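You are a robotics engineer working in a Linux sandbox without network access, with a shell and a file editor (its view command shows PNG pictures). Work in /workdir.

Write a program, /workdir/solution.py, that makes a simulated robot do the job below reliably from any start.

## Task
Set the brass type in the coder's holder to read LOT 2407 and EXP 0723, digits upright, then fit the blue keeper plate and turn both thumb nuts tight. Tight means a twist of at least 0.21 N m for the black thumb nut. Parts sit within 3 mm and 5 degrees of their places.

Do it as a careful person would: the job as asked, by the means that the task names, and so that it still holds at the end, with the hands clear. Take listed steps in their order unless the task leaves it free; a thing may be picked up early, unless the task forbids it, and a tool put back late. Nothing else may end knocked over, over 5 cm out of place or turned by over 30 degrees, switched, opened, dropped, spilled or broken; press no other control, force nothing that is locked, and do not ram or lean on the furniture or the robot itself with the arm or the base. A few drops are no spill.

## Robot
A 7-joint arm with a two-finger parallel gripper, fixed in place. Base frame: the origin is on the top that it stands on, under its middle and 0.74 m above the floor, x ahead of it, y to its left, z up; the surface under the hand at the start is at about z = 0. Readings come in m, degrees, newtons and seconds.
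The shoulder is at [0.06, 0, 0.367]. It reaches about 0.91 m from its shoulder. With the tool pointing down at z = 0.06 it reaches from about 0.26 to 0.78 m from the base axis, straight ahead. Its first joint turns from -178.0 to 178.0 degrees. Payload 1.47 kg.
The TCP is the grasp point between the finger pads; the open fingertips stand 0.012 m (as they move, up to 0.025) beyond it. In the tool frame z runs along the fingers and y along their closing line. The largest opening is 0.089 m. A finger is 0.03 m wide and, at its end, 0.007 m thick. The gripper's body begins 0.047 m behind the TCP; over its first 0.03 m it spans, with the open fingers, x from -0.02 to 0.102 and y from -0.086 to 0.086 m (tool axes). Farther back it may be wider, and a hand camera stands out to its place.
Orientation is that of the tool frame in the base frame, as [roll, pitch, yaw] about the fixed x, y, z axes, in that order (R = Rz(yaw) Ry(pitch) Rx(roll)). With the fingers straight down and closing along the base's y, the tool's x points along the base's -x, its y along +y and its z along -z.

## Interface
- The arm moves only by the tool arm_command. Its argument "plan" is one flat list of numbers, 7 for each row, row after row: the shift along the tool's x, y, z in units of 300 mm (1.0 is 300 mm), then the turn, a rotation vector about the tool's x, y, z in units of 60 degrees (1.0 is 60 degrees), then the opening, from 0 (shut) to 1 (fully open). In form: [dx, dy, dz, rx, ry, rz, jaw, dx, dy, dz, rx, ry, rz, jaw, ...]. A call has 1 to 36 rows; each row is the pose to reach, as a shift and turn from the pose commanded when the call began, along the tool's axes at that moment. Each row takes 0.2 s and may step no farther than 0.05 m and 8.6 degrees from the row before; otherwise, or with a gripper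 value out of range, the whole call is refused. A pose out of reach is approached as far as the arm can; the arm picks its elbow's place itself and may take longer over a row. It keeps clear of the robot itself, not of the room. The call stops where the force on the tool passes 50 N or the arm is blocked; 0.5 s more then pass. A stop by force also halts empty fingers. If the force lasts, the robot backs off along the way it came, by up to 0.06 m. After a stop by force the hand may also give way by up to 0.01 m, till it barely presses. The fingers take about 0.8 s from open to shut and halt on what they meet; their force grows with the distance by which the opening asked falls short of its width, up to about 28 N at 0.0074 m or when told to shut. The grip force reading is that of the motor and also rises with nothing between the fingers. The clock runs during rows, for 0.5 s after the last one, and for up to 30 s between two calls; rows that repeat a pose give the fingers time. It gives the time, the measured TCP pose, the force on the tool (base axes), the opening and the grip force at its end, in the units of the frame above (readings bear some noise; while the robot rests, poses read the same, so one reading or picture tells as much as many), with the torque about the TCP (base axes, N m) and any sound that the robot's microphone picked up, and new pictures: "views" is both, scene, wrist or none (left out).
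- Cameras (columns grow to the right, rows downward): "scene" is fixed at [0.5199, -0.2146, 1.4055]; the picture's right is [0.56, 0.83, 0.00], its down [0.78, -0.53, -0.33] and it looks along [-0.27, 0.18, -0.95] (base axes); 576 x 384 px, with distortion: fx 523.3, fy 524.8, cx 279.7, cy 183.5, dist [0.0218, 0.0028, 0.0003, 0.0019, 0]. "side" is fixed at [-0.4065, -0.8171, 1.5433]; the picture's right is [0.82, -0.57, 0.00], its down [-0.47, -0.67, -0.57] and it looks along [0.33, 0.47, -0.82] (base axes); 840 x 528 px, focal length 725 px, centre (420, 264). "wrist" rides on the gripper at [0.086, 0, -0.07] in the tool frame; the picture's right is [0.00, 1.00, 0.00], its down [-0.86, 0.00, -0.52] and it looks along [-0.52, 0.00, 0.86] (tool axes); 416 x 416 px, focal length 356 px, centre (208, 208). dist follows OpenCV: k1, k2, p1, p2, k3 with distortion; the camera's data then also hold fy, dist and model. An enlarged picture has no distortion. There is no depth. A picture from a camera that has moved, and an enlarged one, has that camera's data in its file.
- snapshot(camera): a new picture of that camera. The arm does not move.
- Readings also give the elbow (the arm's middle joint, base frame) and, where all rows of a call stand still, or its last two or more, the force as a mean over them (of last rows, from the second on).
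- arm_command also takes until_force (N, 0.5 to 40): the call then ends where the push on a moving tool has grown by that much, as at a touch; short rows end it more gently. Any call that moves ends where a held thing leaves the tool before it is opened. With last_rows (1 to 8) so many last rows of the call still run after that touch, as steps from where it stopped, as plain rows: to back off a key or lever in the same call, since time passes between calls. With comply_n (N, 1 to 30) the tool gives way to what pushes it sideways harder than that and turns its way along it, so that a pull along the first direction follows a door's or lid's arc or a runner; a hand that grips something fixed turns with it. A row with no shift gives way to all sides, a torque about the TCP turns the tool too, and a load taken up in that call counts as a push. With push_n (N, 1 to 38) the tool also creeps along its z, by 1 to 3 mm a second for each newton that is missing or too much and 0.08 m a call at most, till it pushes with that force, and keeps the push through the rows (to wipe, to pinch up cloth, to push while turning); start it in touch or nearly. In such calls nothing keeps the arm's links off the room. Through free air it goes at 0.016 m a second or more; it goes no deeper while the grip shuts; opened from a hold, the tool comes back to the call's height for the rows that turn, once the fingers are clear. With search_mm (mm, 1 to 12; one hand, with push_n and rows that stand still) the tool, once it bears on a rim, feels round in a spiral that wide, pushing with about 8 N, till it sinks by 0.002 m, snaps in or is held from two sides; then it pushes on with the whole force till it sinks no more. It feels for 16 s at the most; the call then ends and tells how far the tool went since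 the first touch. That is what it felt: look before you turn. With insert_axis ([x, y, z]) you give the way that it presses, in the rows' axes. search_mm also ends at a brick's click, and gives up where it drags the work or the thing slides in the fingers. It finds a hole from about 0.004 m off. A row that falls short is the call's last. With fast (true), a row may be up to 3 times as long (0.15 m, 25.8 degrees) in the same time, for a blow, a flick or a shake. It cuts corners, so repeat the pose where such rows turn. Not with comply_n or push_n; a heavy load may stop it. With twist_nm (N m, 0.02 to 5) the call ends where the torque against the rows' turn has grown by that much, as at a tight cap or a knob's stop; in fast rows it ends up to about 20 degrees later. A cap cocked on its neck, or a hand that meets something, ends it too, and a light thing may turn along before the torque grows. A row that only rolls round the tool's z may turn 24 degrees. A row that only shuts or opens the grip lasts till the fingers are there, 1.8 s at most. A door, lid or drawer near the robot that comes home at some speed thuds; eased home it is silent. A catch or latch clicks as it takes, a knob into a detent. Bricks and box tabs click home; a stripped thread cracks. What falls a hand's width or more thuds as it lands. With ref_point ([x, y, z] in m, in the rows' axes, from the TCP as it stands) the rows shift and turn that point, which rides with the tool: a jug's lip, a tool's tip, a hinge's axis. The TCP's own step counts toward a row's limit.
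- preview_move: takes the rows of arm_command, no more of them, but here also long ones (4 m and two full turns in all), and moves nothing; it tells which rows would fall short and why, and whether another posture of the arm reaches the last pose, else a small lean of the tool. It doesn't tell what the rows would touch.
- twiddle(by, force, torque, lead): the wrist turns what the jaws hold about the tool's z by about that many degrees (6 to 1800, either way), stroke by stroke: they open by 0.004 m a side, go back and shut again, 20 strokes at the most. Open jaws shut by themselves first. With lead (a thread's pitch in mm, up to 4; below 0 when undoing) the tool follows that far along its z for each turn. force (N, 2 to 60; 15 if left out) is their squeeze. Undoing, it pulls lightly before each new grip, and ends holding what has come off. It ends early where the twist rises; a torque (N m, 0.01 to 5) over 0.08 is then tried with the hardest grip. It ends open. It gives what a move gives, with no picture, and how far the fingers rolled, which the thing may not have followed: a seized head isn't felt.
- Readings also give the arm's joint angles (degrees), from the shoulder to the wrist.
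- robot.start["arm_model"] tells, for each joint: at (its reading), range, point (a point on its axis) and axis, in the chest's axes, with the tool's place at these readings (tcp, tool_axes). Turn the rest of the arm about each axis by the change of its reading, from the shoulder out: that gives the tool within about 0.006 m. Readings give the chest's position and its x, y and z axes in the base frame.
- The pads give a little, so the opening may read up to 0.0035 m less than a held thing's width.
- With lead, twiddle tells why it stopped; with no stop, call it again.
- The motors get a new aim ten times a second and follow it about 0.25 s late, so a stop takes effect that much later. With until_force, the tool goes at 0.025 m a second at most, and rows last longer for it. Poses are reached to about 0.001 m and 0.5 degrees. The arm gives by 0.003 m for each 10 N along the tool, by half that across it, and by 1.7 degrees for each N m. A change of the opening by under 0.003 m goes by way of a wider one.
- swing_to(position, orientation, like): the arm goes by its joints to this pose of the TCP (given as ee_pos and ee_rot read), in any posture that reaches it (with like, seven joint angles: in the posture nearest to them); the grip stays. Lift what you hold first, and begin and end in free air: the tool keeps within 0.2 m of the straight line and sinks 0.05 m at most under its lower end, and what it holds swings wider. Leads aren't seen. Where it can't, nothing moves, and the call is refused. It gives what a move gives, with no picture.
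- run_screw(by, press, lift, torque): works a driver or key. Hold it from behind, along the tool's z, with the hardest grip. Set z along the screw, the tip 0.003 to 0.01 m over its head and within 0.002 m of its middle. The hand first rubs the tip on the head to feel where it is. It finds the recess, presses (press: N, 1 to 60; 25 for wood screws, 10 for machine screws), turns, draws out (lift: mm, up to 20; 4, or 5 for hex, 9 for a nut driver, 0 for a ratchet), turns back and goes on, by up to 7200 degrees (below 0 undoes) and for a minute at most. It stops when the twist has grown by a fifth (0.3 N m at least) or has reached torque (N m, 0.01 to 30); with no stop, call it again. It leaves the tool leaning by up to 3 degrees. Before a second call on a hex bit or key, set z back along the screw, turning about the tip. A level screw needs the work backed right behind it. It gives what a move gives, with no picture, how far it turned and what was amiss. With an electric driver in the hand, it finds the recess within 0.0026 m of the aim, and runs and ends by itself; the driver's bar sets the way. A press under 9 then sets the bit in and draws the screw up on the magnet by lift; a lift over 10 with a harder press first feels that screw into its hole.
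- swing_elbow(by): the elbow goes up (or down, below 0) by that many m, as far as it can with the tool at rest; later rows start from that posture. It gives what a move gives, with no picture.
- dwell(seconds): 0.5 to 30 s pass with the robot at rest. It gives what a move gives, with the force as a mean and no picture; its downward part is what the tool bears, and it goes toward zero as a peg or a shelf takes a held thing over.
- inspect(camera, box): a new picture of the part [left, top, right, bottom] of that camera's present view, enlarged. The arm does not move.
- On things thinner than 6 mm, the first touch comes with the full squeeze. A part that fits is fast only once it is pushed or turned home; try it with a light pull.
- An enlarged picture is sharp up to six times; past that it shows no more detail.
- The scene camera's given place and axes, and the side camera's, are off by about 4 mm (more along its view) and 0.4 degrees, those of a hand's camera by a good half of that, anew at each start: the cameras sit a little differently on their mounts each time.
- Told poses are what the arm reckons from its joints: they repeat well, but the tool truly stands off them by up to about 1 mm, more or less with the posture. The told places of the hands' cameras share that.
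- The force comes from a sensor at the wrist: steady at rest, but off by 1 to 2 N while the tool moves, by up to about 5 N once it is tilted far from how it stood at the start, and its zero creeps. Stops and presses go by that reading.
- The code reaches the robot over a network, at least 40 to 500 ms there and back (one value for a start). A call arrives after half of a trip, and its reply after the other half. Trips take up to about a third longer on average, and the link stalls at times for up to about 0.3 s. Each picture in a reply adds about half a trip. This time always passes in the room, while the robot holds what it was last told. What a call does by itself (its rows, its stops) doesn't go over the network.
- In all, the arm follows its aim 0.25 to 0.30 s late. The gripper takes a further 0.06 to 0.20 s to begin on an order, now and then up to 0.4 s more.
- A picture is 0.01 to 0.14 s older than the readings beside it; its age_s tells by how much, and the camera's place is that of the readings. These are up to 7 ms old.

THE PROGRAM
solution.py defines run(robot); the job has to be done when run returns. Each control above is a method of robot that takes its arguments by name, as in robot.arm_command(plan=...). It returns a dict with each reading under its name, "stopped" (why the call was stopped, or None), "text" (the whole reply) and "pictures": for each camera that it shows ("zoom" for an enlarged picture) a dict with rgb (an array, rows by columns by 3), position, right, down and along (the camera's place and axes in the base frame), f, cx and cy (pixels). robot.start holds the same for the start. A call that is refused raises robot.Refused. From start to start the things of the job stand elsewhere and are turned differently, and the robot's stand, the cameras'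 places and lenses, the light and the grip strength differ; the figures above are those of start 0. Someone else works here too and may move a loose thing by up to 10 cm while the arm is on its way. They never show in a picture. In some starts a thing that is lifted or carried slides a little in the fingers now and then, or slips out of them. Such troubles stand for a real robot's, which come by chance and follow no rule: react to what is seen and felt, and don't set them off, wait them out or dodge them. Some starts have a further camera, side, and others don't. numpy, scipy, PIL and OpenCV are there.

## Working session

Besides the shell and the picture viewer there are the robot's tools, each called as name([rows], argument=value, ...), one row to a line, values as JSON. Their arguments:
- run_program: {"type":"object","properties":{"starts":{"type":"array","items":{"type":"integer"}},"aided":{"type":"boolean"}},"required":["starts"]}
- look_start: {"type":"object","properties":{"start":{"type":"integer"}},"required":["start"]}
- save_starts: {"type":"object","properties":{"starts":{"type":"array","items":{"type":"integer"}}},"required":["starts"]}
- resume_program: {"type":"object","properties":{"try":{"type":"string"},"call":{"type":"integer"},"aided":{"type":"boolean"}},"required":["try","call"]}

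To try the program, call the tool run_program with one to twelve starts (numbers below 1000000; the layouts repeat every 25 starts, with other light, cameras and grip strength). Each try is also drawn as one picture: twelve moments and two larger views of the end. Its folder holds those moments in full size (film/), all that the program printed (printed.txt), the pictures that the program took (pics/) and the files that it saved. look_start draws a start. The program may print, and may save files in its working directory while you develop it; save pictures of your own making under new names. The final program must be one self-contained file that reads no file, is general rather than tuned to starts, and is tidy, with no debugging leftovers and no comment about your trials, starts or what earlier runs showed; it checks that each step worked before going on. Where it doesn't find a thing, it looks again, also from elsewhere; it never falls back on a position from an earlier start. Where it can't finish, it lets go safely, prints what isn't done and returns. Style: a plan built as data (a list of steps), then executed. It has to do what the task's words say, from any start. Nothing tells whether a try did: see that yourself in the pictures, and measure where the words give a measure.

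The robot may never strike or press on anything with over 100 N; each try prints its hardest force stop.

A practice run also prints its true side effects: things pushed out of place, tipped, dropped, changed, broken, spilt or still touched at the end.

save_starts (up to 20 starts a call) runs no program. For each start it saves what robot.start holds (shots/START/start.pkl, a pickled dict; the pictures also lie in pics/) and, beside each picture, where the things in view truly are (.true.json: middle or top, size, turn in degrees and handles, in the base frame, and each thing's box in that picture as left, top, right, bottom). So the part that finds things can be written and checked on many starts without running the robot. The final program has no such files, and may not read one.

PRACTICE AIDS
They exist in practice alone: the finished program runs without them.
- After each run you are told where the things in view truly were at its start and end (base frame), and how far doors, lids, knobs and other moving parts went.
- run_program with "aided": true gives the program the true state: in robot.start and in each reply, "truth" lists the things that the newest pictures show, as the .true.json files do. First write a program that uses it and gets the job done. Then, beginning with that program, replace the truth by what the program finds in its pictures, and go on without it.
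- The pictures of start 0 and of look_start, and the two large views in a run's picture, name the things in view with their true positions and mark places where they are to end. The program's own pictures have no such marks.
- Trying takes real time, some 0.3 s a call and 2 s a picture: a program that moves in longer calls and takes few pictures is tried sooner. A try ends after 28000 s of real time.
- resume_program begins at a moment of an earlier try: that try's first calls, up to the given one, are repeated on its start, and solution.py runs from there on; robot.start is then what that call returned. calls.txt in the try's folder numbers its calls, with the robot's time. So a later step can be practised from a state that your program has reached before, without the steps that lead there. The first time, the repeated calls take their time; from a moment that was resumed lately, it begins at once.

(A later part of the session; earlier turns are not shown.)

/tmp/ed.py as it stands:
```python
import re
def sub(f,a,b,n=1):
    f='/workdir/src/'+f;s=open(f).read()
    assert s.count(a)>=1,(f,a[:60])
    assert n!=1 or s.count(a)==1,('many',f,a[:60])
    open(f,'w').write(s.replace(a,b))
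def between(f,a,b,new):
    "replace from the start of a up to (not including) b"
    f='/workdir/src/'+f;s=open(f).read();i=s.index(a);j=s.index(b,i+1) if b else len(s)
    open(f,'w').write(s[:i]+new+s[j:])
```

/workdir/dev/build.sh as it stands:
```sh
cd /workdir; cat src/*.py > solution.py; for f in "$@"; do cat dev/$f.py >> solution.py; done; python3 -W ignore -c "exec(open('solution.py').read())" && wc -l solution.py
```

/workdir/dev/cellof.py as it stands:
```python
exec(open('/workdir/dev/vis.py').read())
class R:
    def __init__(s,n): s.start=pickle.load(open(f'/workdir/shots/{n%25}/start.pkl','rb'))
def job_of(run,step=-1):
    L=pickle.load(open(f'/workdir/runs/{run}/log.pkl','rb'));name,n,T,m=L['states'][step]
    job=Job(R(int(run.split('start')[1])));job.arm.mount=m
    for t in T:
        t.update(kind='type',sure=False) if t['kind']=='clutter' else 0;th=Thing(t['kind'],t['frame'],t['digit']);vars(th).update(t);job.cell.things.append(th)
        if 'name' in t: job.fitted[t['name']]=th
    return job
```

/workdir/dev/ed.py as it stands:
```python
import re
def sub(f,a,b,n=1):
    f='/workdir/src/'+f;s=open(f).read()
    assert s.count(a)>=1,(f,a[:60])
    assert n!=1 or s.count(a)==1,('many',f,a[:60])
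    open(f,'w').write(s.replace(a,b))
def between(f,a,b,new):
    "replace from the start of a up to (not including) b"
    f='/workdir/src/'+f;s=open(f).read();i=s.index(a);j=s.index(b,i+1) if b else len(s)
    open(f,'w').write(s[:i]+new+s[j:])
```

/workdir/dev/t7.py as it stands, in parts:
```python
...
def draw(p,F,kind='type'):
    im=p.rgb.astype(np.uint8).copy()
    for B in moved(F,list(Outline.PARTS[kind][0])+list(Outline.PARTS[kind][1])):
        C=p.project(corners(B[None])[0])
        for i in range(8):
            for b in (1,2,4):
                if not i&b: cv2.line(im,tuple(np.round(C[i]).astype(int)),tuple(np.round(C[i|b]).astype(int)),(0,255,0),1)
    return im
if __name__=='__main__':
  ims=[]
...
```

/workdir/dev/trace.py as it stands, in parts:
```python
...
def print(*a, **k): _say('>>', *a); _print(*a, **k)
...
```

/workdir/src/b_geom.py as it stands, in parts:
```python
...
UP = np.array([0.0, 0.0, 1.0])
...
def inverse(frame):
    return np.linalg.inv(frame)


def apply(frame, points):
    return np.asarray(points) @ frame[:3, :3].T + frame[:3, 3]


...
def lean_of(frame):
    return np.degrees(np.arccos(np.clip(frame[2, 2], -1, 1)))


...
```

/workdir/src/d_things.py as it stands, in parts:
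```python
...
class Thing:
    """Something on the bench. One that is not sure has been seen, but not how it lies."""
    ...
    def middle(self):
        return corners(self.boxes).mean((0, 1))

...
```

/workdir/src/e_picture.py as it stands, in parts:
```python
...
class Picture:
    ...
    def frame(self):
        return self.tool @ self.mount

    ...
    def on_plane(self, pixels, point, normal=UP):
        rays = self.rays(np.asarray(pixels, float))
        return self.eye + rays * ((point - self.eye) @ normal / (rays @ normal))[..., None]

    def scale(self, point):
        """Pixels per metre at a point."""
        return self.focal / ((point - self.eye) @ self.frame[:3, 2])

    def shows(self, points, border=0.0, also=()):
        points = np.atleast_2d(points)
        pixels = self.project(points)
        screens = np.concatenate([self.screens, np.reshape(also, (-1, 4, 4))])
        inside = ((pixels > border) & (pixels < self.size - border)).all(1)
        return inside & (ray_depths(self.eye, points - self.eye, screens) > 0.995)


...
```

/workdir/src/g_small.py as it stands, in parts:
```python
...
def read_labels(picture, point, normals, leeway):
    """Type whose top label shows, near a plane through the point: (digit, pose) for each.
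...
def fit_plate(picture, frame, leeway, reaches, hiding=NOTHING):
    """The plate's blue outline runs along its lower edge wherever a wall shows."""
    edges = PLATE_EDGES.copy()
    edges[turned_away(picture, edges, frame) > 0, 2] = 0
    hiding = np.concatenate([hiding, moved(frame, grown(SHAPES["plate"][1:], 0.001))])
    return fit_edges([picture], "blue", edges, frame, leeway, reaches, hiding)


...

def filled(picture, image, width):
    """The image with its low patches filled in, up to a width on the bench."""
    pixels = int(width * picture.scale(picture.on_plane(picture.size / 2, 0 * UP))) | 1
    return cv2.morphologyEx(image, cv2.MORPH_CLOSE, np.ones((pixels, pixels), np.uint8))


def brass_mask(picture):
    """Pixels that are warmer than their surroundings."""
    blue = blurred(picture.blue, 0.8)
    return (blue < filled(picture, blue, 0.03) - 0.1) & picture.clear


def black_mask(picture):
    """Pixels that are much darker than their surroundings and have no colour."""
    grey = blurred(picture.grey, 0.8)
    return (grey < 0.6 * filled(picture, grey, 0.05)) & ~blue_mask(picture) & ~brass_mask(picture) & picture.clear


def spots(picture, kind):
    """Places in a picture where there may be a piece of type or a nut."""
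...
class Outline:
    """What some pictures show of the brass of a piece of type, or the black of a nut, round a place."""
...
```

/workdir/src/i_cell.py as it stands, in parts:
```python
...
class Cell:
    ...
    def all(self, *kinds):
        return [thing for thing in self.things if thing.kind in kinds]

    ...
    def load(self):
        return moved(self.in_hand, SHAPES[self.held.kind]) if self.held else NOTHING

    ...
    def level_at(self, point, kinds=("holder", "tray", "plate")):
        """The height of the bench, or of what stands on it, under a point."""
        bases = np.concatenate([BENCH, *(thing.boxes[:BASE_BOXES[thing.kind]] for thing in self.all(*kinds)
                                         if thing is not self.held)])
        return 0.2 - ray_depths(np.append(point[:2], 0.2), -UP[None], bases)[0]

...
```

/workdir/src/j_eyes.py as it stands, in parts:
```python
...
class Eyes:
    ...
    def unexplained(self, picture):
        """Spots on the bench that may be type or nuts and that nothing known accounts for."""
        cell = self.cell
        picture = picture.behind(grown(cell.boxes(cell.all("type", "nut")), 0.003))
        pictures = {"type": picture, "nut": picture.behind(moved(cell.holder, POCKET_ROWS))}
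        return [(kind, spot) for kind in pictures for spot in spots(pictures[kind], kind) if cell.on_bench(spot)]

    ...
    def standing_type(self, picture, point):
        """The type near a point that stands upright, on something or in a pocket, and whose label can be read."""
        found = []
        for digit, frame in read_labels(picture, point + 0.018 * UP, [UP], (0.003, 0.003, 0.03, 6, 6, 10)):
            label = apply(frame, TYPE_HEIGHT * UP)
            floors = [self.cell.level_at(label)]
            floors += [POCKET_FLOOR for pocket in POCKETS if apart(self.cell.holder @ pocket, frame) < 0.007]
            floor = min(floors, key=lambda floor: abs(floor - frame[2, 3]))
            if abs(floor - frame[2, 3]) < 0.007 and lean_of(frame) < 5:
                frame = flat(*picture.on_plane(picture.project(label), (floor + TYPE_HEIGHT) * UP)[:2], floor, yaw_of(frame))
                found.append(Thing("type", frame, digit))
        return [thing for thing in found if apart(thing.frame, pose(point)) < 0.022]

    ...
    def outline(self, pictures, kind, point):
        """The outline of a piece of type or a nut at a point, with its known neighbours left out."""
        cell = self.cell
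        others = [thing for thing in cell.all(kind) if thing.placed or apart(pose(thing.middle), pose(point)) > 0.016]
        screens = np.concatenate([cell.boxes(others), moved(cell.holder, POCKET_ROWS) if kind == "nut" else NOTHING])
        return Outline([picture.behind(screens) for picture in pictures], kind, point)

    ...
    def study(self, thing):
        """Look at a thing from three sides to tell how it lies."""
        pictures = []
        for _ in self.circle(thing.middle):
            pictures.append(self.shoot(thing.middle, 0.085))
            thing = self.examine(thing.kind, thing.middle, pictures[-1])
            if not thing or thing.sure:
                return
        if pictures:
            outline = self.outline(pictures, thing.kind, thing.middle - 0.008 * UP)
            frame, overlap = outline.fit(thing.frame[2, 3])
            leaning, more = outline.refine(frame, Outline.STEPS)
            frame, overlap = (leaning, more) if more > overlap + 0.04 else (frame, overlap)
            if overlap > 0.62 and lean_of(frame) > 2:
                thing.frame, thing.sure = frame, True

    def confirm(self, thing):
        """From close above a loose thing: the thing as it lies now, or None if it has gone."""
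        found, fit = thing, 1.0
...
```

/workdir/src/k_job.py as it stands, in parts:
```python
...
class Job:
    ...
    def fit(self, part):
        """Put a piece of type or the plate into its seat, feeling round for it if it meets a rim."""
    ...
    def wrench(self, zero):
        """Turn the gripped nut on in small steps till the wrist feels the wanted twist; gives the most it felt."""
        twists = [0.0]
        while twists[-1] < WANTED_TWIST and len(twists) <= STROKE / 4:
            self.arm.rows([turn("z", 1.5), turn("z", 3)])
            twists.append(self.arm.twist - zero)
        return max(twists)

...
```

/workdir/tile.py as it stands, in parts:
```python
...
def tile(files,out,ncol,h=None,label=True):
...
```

```bash
cd /workdir
cat > dev/t8.py <<'E'
exec(open('/workdir/dev/cellof.py').read())
for s in sys.argv[1:]:
    run=f'018_start{s}';P,S=load(run);job=job_of(run,1);c=job.cell;e=job.eyes;n1=S[1][1]
    Z=[];bad=0
    for i,p in enumerate(P):
        if p.n<n1 and i>12 and p.focal>500:
            pt=p.on_plane(p.size/2,.018*UP)
            for d,F in read_labels(p,pt+.018*UP,[UP],(0.003,0.003,0.03,6,6,10)):
                Z.append((F[2,3]-c.level_at(apply(F,.036*UP)),lean_of(F)))
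    Z=np.array(Z);print(s,len(Z),'z',(Z[:,0].min()*1e3).round(1),(Z[:,0].max()*1e3).round(1),'lean',Z[:,1].max().round(1),end=' ')
    ph=[]
    for k in range(2,len(S)):
        j=job_of(run,k);hi=S[k+1][1] if k+1<len(S) else 1e9
        for i,p in enumerate(P):
            if S[k][1]<p.n<=hi and p.focal<400:
                ph+=[(i,kind[0],(apply(inverse(j.cell.holder),sp)[:2]*1e3).round().tolist()) for kind,sp in j.eyes.unexplained(p) if j.cell.level_at(sp,['holder'])>.02]
    print('phantoms',len(ph),ph[:5])
    for k in range(len(S)):
        if 'keeper' in S[k][0]:
            j=job_of(run,k);pl=j.cell.all('plate')[0];p=[p for p in P if p.n>S[k][1]][0]
            A,a=fit_plate(p,pl.frame,(0.005,0.005,0.001,1,1,3),(0.008,0.004,0.002,0.001));B,b=fit_plate(p,pl.frame,(0.008,0.008,0.006,4,4,3),(0.012,0.008,0.004,0.002,0.001))
            print('   plate',round(a,2),round(b,2),(inverse(A)@B)[:3,3]*1e3,lean_of(A),lean_of(B),B[2,3])
E
(python3 -W ignore dev/t8.py 0 2 3 4 5 6 > /tmp/a.txt 2>&1 & python3 -W ignore dev/t8.py 7 8 9 10 11 16 > /tmp/b.txt 2>&1; wait); cat /tmp/a.txt /tmp/b.txt
```

```text
0 11 z -1.7 5.0 lean 1.3 phantoms 5 [(41, 'n', [-75.0, -18.0]), (93, 't', [-72.0, -0.0]), (93, 't', [87.0, -0.0]), (95, 'n', [-69.0, 40.0]), (95, 'n', [61.0, 42.0])]
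   plate 0.7 0.72 [ 0.0201 -0.0325 -0.6359] 0.06323079670356299 0.3096892394884484 -0.001334482450018264
2 13 z -0.5 5.5 lean 2.7 phantoms 1 [(39, 'n', [72.0, -40.0])]
3 13 z -1.8 4.5 lean 2.0 phantoms 0 []
4 10 z -1.5 4.7 lean 3.1 phantoms 31 [(46, 'n', [-55.0, -12.0]), (97, 't', [-72.0, 0.0]), (97, 't', [87.0, 0.0]), (98, 'n', [-66.0, 41.0]), (98, 'n', [63.0, 41.0])]
   plate 0.9 0.89 [-0.0123  0.0105 -0.5569] 0.06773126207587365 0.5847663775564191 -0.001489858002351533
5 13 z -1.6 5.8 lean 2.7 phantoms 3 [(50, 'n', [-89.0, 8.0]), (56, 'n', [-59.0, 42.0]), (96, 'n', [69.0, -41.0])]
   plate 0.96 0.96 [-0.0431 -0.0198 -0.1273] 0.04184395963730511 0.10343132965875622 -0.00025985525910310884
6 12 z -2.6 1.0 lean 3.7 phantoms 98 [(35, 't', [84.0, -18.0]), (35, 'n', [54.0, 42.0]), (43, 't', [-51.0, 26.0]), (43, 'n', [-53.0, 17.0]), (76, 'n', [-78.0, -39.0])]
7 13 z -3.3 3.4 lean 1.6 phantoms 116 [(88, 'n', [66.0, 1.0]), (88, 'n', [-24.0, 0.0]), (90, 'n', [-24.0, -0.0]), (92, 'n', [-9.0, -0.0]), (94, 'n', [-9.0, -0.0])]
8 10 z -2.7 3.1 lean 1.6 phantoms 0 []
9 15 z -3.6 0.9 lean 1.9 phantoms 99 [(38, 'n', [-90.0, -16.0]), (87, 'n', [74.0, 0.0]), (87, 'n', [-1.0, 0.0]), (88, 'n', [70.0, -0.0]), (88, 'n', [-30.0, 0.0])]
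10 12 z -1.8 7.4 lean 4.1 phantoms 0 []
   plate 0.82 0.82 [-0.122   0.0003 -0.2842] 0.2909759948238678 0.463695160454093 -0.0006226054977556471
11 12 z -3.0 1.4 lean 1.4 phantoms 0 []
   plate 0.95 0.95 [0.0083 0.0034 0.0134] 0.2363817504133739 0.41113293711550314 3.9942312057070395e-05
16 11 z -2.5 3.5 lean 1.0 phantoms 0 []
```

```bash
cd /workdir && cat > dev/t9.py <<'E'
exec(open('/workdir/dev/t7.py').read().split("if __name__")[0])
ims=[]
for s in sys.argv[2:]:
    run=f'018_start{s}';P,S=load(run);out=[]
    for k in range(1,min(len(S),12)):
        j=job_of(run,k);hi=S[k+1][1] if k+1<len(S) else 1e9;lo=S[k][1] if k>1 else 0
        for i,p in enumerate(P):
            if lo<p.n<=hi and p.focal<400 and i+1<len(P) and P[i+1].focal>500 and len(out)<14:
                for kind,sp in j.eyes.unexplained(p):
                    q=P[i+1]
                    if np.allclose(q.tool,p.tool,atol=1e-3) and q.shows(sp,120)[0]:
                        n=len(j.cell.things);lv=j.cell.level_at(sp);pt=np.append(sp[:2],lv+.01)
                        F,o=j.eyes.outline([q],kind,pt).fit(lv);out.append((kind[0],round(o,2)))
                        if o>.45: ims.append(draw(q,F,kind));cv2.putText(ims[-1],f'{s} {kind} {o:.2f}',(4,20),0,.7,(255,0,0),2)
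    print(s,out)
if ims: tile(ims,f'/workdir/pics/{sys.argv[1]}.png',6,220)
E
(python3 -W ignore dev/t9.py s 0 2 3 4 5 6 > /tmp/a.txt 2>&1 & python3 -W ignore dev/t9.py s2 7 8 9 10 11 16 > /tmp/b.txt 2>&1; wait); cat /tmp/a.txt /tmp/b.txt | sed 's/np.float[0-9]*//g'
```

```text
0 [('n', (0.21)), ('n', (0.51))]
2 [('n', (0.63)), ('n', (0.3)), ('t', (0.76)), ('t', (0.76)), ('t', (0.75)), ('t', (0.82)), ('t', (0.76)), ('t', (0.73)), ('t', (0.82)), ('t', (0.75)), ('t', (0.73)), ('t', (0.82)), ('t', (0.75)), ('t', (0.73))]
3 [('t', 0.0)]
4 []
5 [('n', (0.32)), ('n', (0.54)), ('n', (0.19)), ('n', (0.24))]
6 [('t', 0.0), ('n', (0.16)), ('n', (0.45)), ('n', (0.41)), ('n', (0.39)), ('t', 0.0), ('n', (0.6)), ('n', (0.36)), ('t', 0.0), ('n', (0.51)), ('n', (0.28)), ('n', (0.36)), ('n', (0.19)), ('n', (0.48))]
7 [('n', (0.13)), ('n', (0.18)), ('n', (0.5)), ('n', (0.63)), ('n', (0.51)), ('n', (0.58)), ('n', (0.56)), ('n', (0.29)), ('n', (0.34)), ('n', (0.44)), ('n', 0.0), ('t', 0.0), ('n', (0.56)), ('n', (0.58))]
8 [('t', 0.0), ('t', 0.0)]
9 [('n', (0.49)), ('n', (0.19)), ('n', (0.17)), ('n', (0.16)), ('n', (0.09)), ('n', (0.3)), ('n', (0.55)), ('n', (0.57)), ('n', (0.53)), ('n', (0.65)), ('n', (0.3)), ('n', (0.36)), ('n', (0.36)), ('n', (0.32))]
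10 []
11 [('n', (0.44))]
16 [('t', 0.0), ('n', (0.38)), ('n', (0.15)), ('n', (0.49))]
```

View /workdir/pics/s2.png

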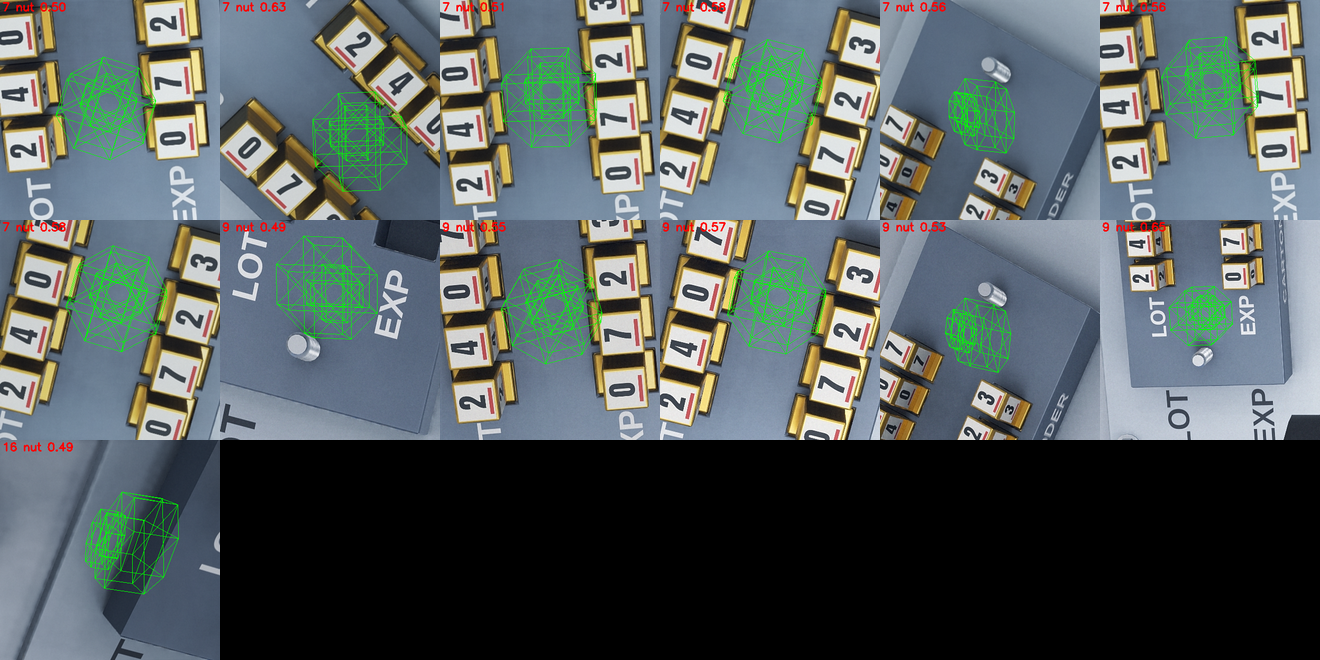

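```bash
cd /workdir && cat > /tmp/e4.py <<'E'
exec(open('/workdir/dev/ed.py').read())
between('g_small.py','def filled(','def brass_mask(','''def filled(picture, image, width):
    """The image with its low patches filled in, up to a width on the bench."""
    pixels = int(width * picture.scale(picture.on_plane(picture.size / 2, 0 * UP))) | 1
    return cv2.morphologyEx(image, cv2.MORPH_CLOSE, np.ones((pixels, pixels), np.uint8))


''')
sub('g_small.py','''    return (grey < 0.6 * filled(picture, grey, 0.05)) & ~blue_mask''','''    ground = filled(picture, -filled(picture, -grey, 0.018), 0.05)
    return (grey < 0.6 * ground) & ~blue_mask''')
sub('j_eyes.py','if abs(floor - frame[2, 3]) < 0.007 and lean_of(frame) < 5:','if abs(floor - frame[2, 3]) < 0.01 and lean_of(frame) < 6:')
sub('j_eyes.py','''                thing.frame, thing.sure = frame, True
''','''                thing.frame, thing.sure = frame, True
        if thing.kind == "nut" and not thing.sure:
            self.cell.things.remove(thing)
''')
E
python3 /tmp/e4.py; (python3 -W ignore dev/t9.py s 0 2 3 4 5 6 > /tmp/a.txt 2>&1 & python3 -W ignore dev/t9.py s2 7 8 9 10 11 16 > /tmp/b.txt 2>&1; wait); cat /tmp/a.txt /tmp/b.txt | sed 's/np.float[0-9]*//g'
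cat > dev/t10.py <<'E'
exec(open('/workdir/dev/cellof.py').read())
for s in sys.argv[1:]:
    run=f'018_start{s}';P,S=load(run);j=job_of(run,1);out=[]
    for t in j.cell.all('nut'):
        o=[]
        for p in P:
            if p.n<S[1][1] and p.focal<400 and p.shows(t.middle,15)[0]:
                o.append(int(any(np.linalg.norm(x[:2]-t.middle[:2])<.03 for x in spots(p,'nut'))))
        zs=[p for p in P if p.n<S[1][1] and p.focal>500 and p.shows(t.middle,150)[0]]
        out.append((o,[round(Outline([p],'nut',t.middle).fit(0)[1],2) for p in zs]))
    print(s,out)
E
python3 -W ignore dev/t10.py 0 2 3 4 5 6 7 8 9 10 11 16 | sed 's/np.float[0-9]*//g'; sh dev/build.sh trace
```

```text
0 [('n', (0.48))]
2 [('n', (0.54)), ('t', (0.76)), ('t', (0.76)), ('t', (0.75)), ('t', (0.82)), ('t', (0.76)), ('t', (0.73)), ('t', (0.82)), ('t', (0.75)), ('t', (0.73)), ('t', (0.82)), ('t', (0.75)), ('t', (0.73)), ('t', (0.82))]
3 [('t', 0.0)]
4 []
5 [('n', (0.4)), ('n', (0.24))]
6 [('t', 0.0), ('n', (0.2)), ('t', 0.0), ('n', (0.36)), ('t', 0.0), ('n', (0.37)), ('t', 0.0), ('n', (0.36)), ('t', 0.0), ('n', (0.36)), ('t', 0.0), ('t', 0.0), ('t', 0.0), ('n', (0.37))]
7 [('n', (0.33)), ('t', 0.0), ('n', (0.32)), ('n', (0.36)), ('n', (0.32)), ('n', (0.35)), ('n', (0.33)), ('n', (0.35)), ('n', (0.33)), ('n', (0.35)), ('n', (0.33)), ('n', (0.35))]
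8 [('t', 0.0), ('t', 0.0)]
9 [('n', (0.34)), ('n', (0.36)), ('n', (0.34)), ('n', (0.37)), ('n', (0.34)), ('n', (0.36)), ('n', (0.34)), ('n', (0.37)), ('n', (0.34)), ('n', (0.37)), ('n', (0.34))]
10 []
11 []
16 [('t', 0.0), ('n', (0.42))]
0 [([1, 1, 1, 1, 1, 1, 1], [(0.92)]), ([1, 1, 1, 1], [(0.93)])]
2 [([1, 1, 1, 1, 1], [(0.9)]), ([1, 1, 1, 1], [])]
3 [([1, 1, 1, 1, 1], [(0.93)]), ([1, 1, 1, 1], [(0.93)])]
4 [([1, 1, 1, 1, 1], [(0.81)]), ([1, 1, 1, 1, 1, 1, 1], [(0.92)])]
5 [([1, 1, 1, 1], [(0.85)]), ([1, 1, 1, 1, 1], [])]
6 [([1, 1, 1, 1, 1, 1], [(0.92)]), ([1, 1, 1, 1, 1], [(0.86)])]
7 [([1, 1, 1, 1, 1, 1], [(0.91)]), ([1, 1, 1, 1, 1, 1], [(0.91)])]
8 [([1, 1, 1, 1, 1], [(0.92)]), ([1, 1, 1], [])]
9 [([1, 1, 1, 1, 1], [(0.92)]), ([1, 1, 1, 1, 1], [])]
10 [([1, 1, 1, 1, 1, 1, 1], [(0.92)]), ([1, 1, 1], [])]
11 [([1, 1, 1, 1, 1, 1], []), ([1, 1, 1, 1], [(0.83)])]
16 [([1, 1, 1, 1, 1], [(0.92)]), ([1, 1, 1, 1], [(0.92)])]
1883 solution.py
```

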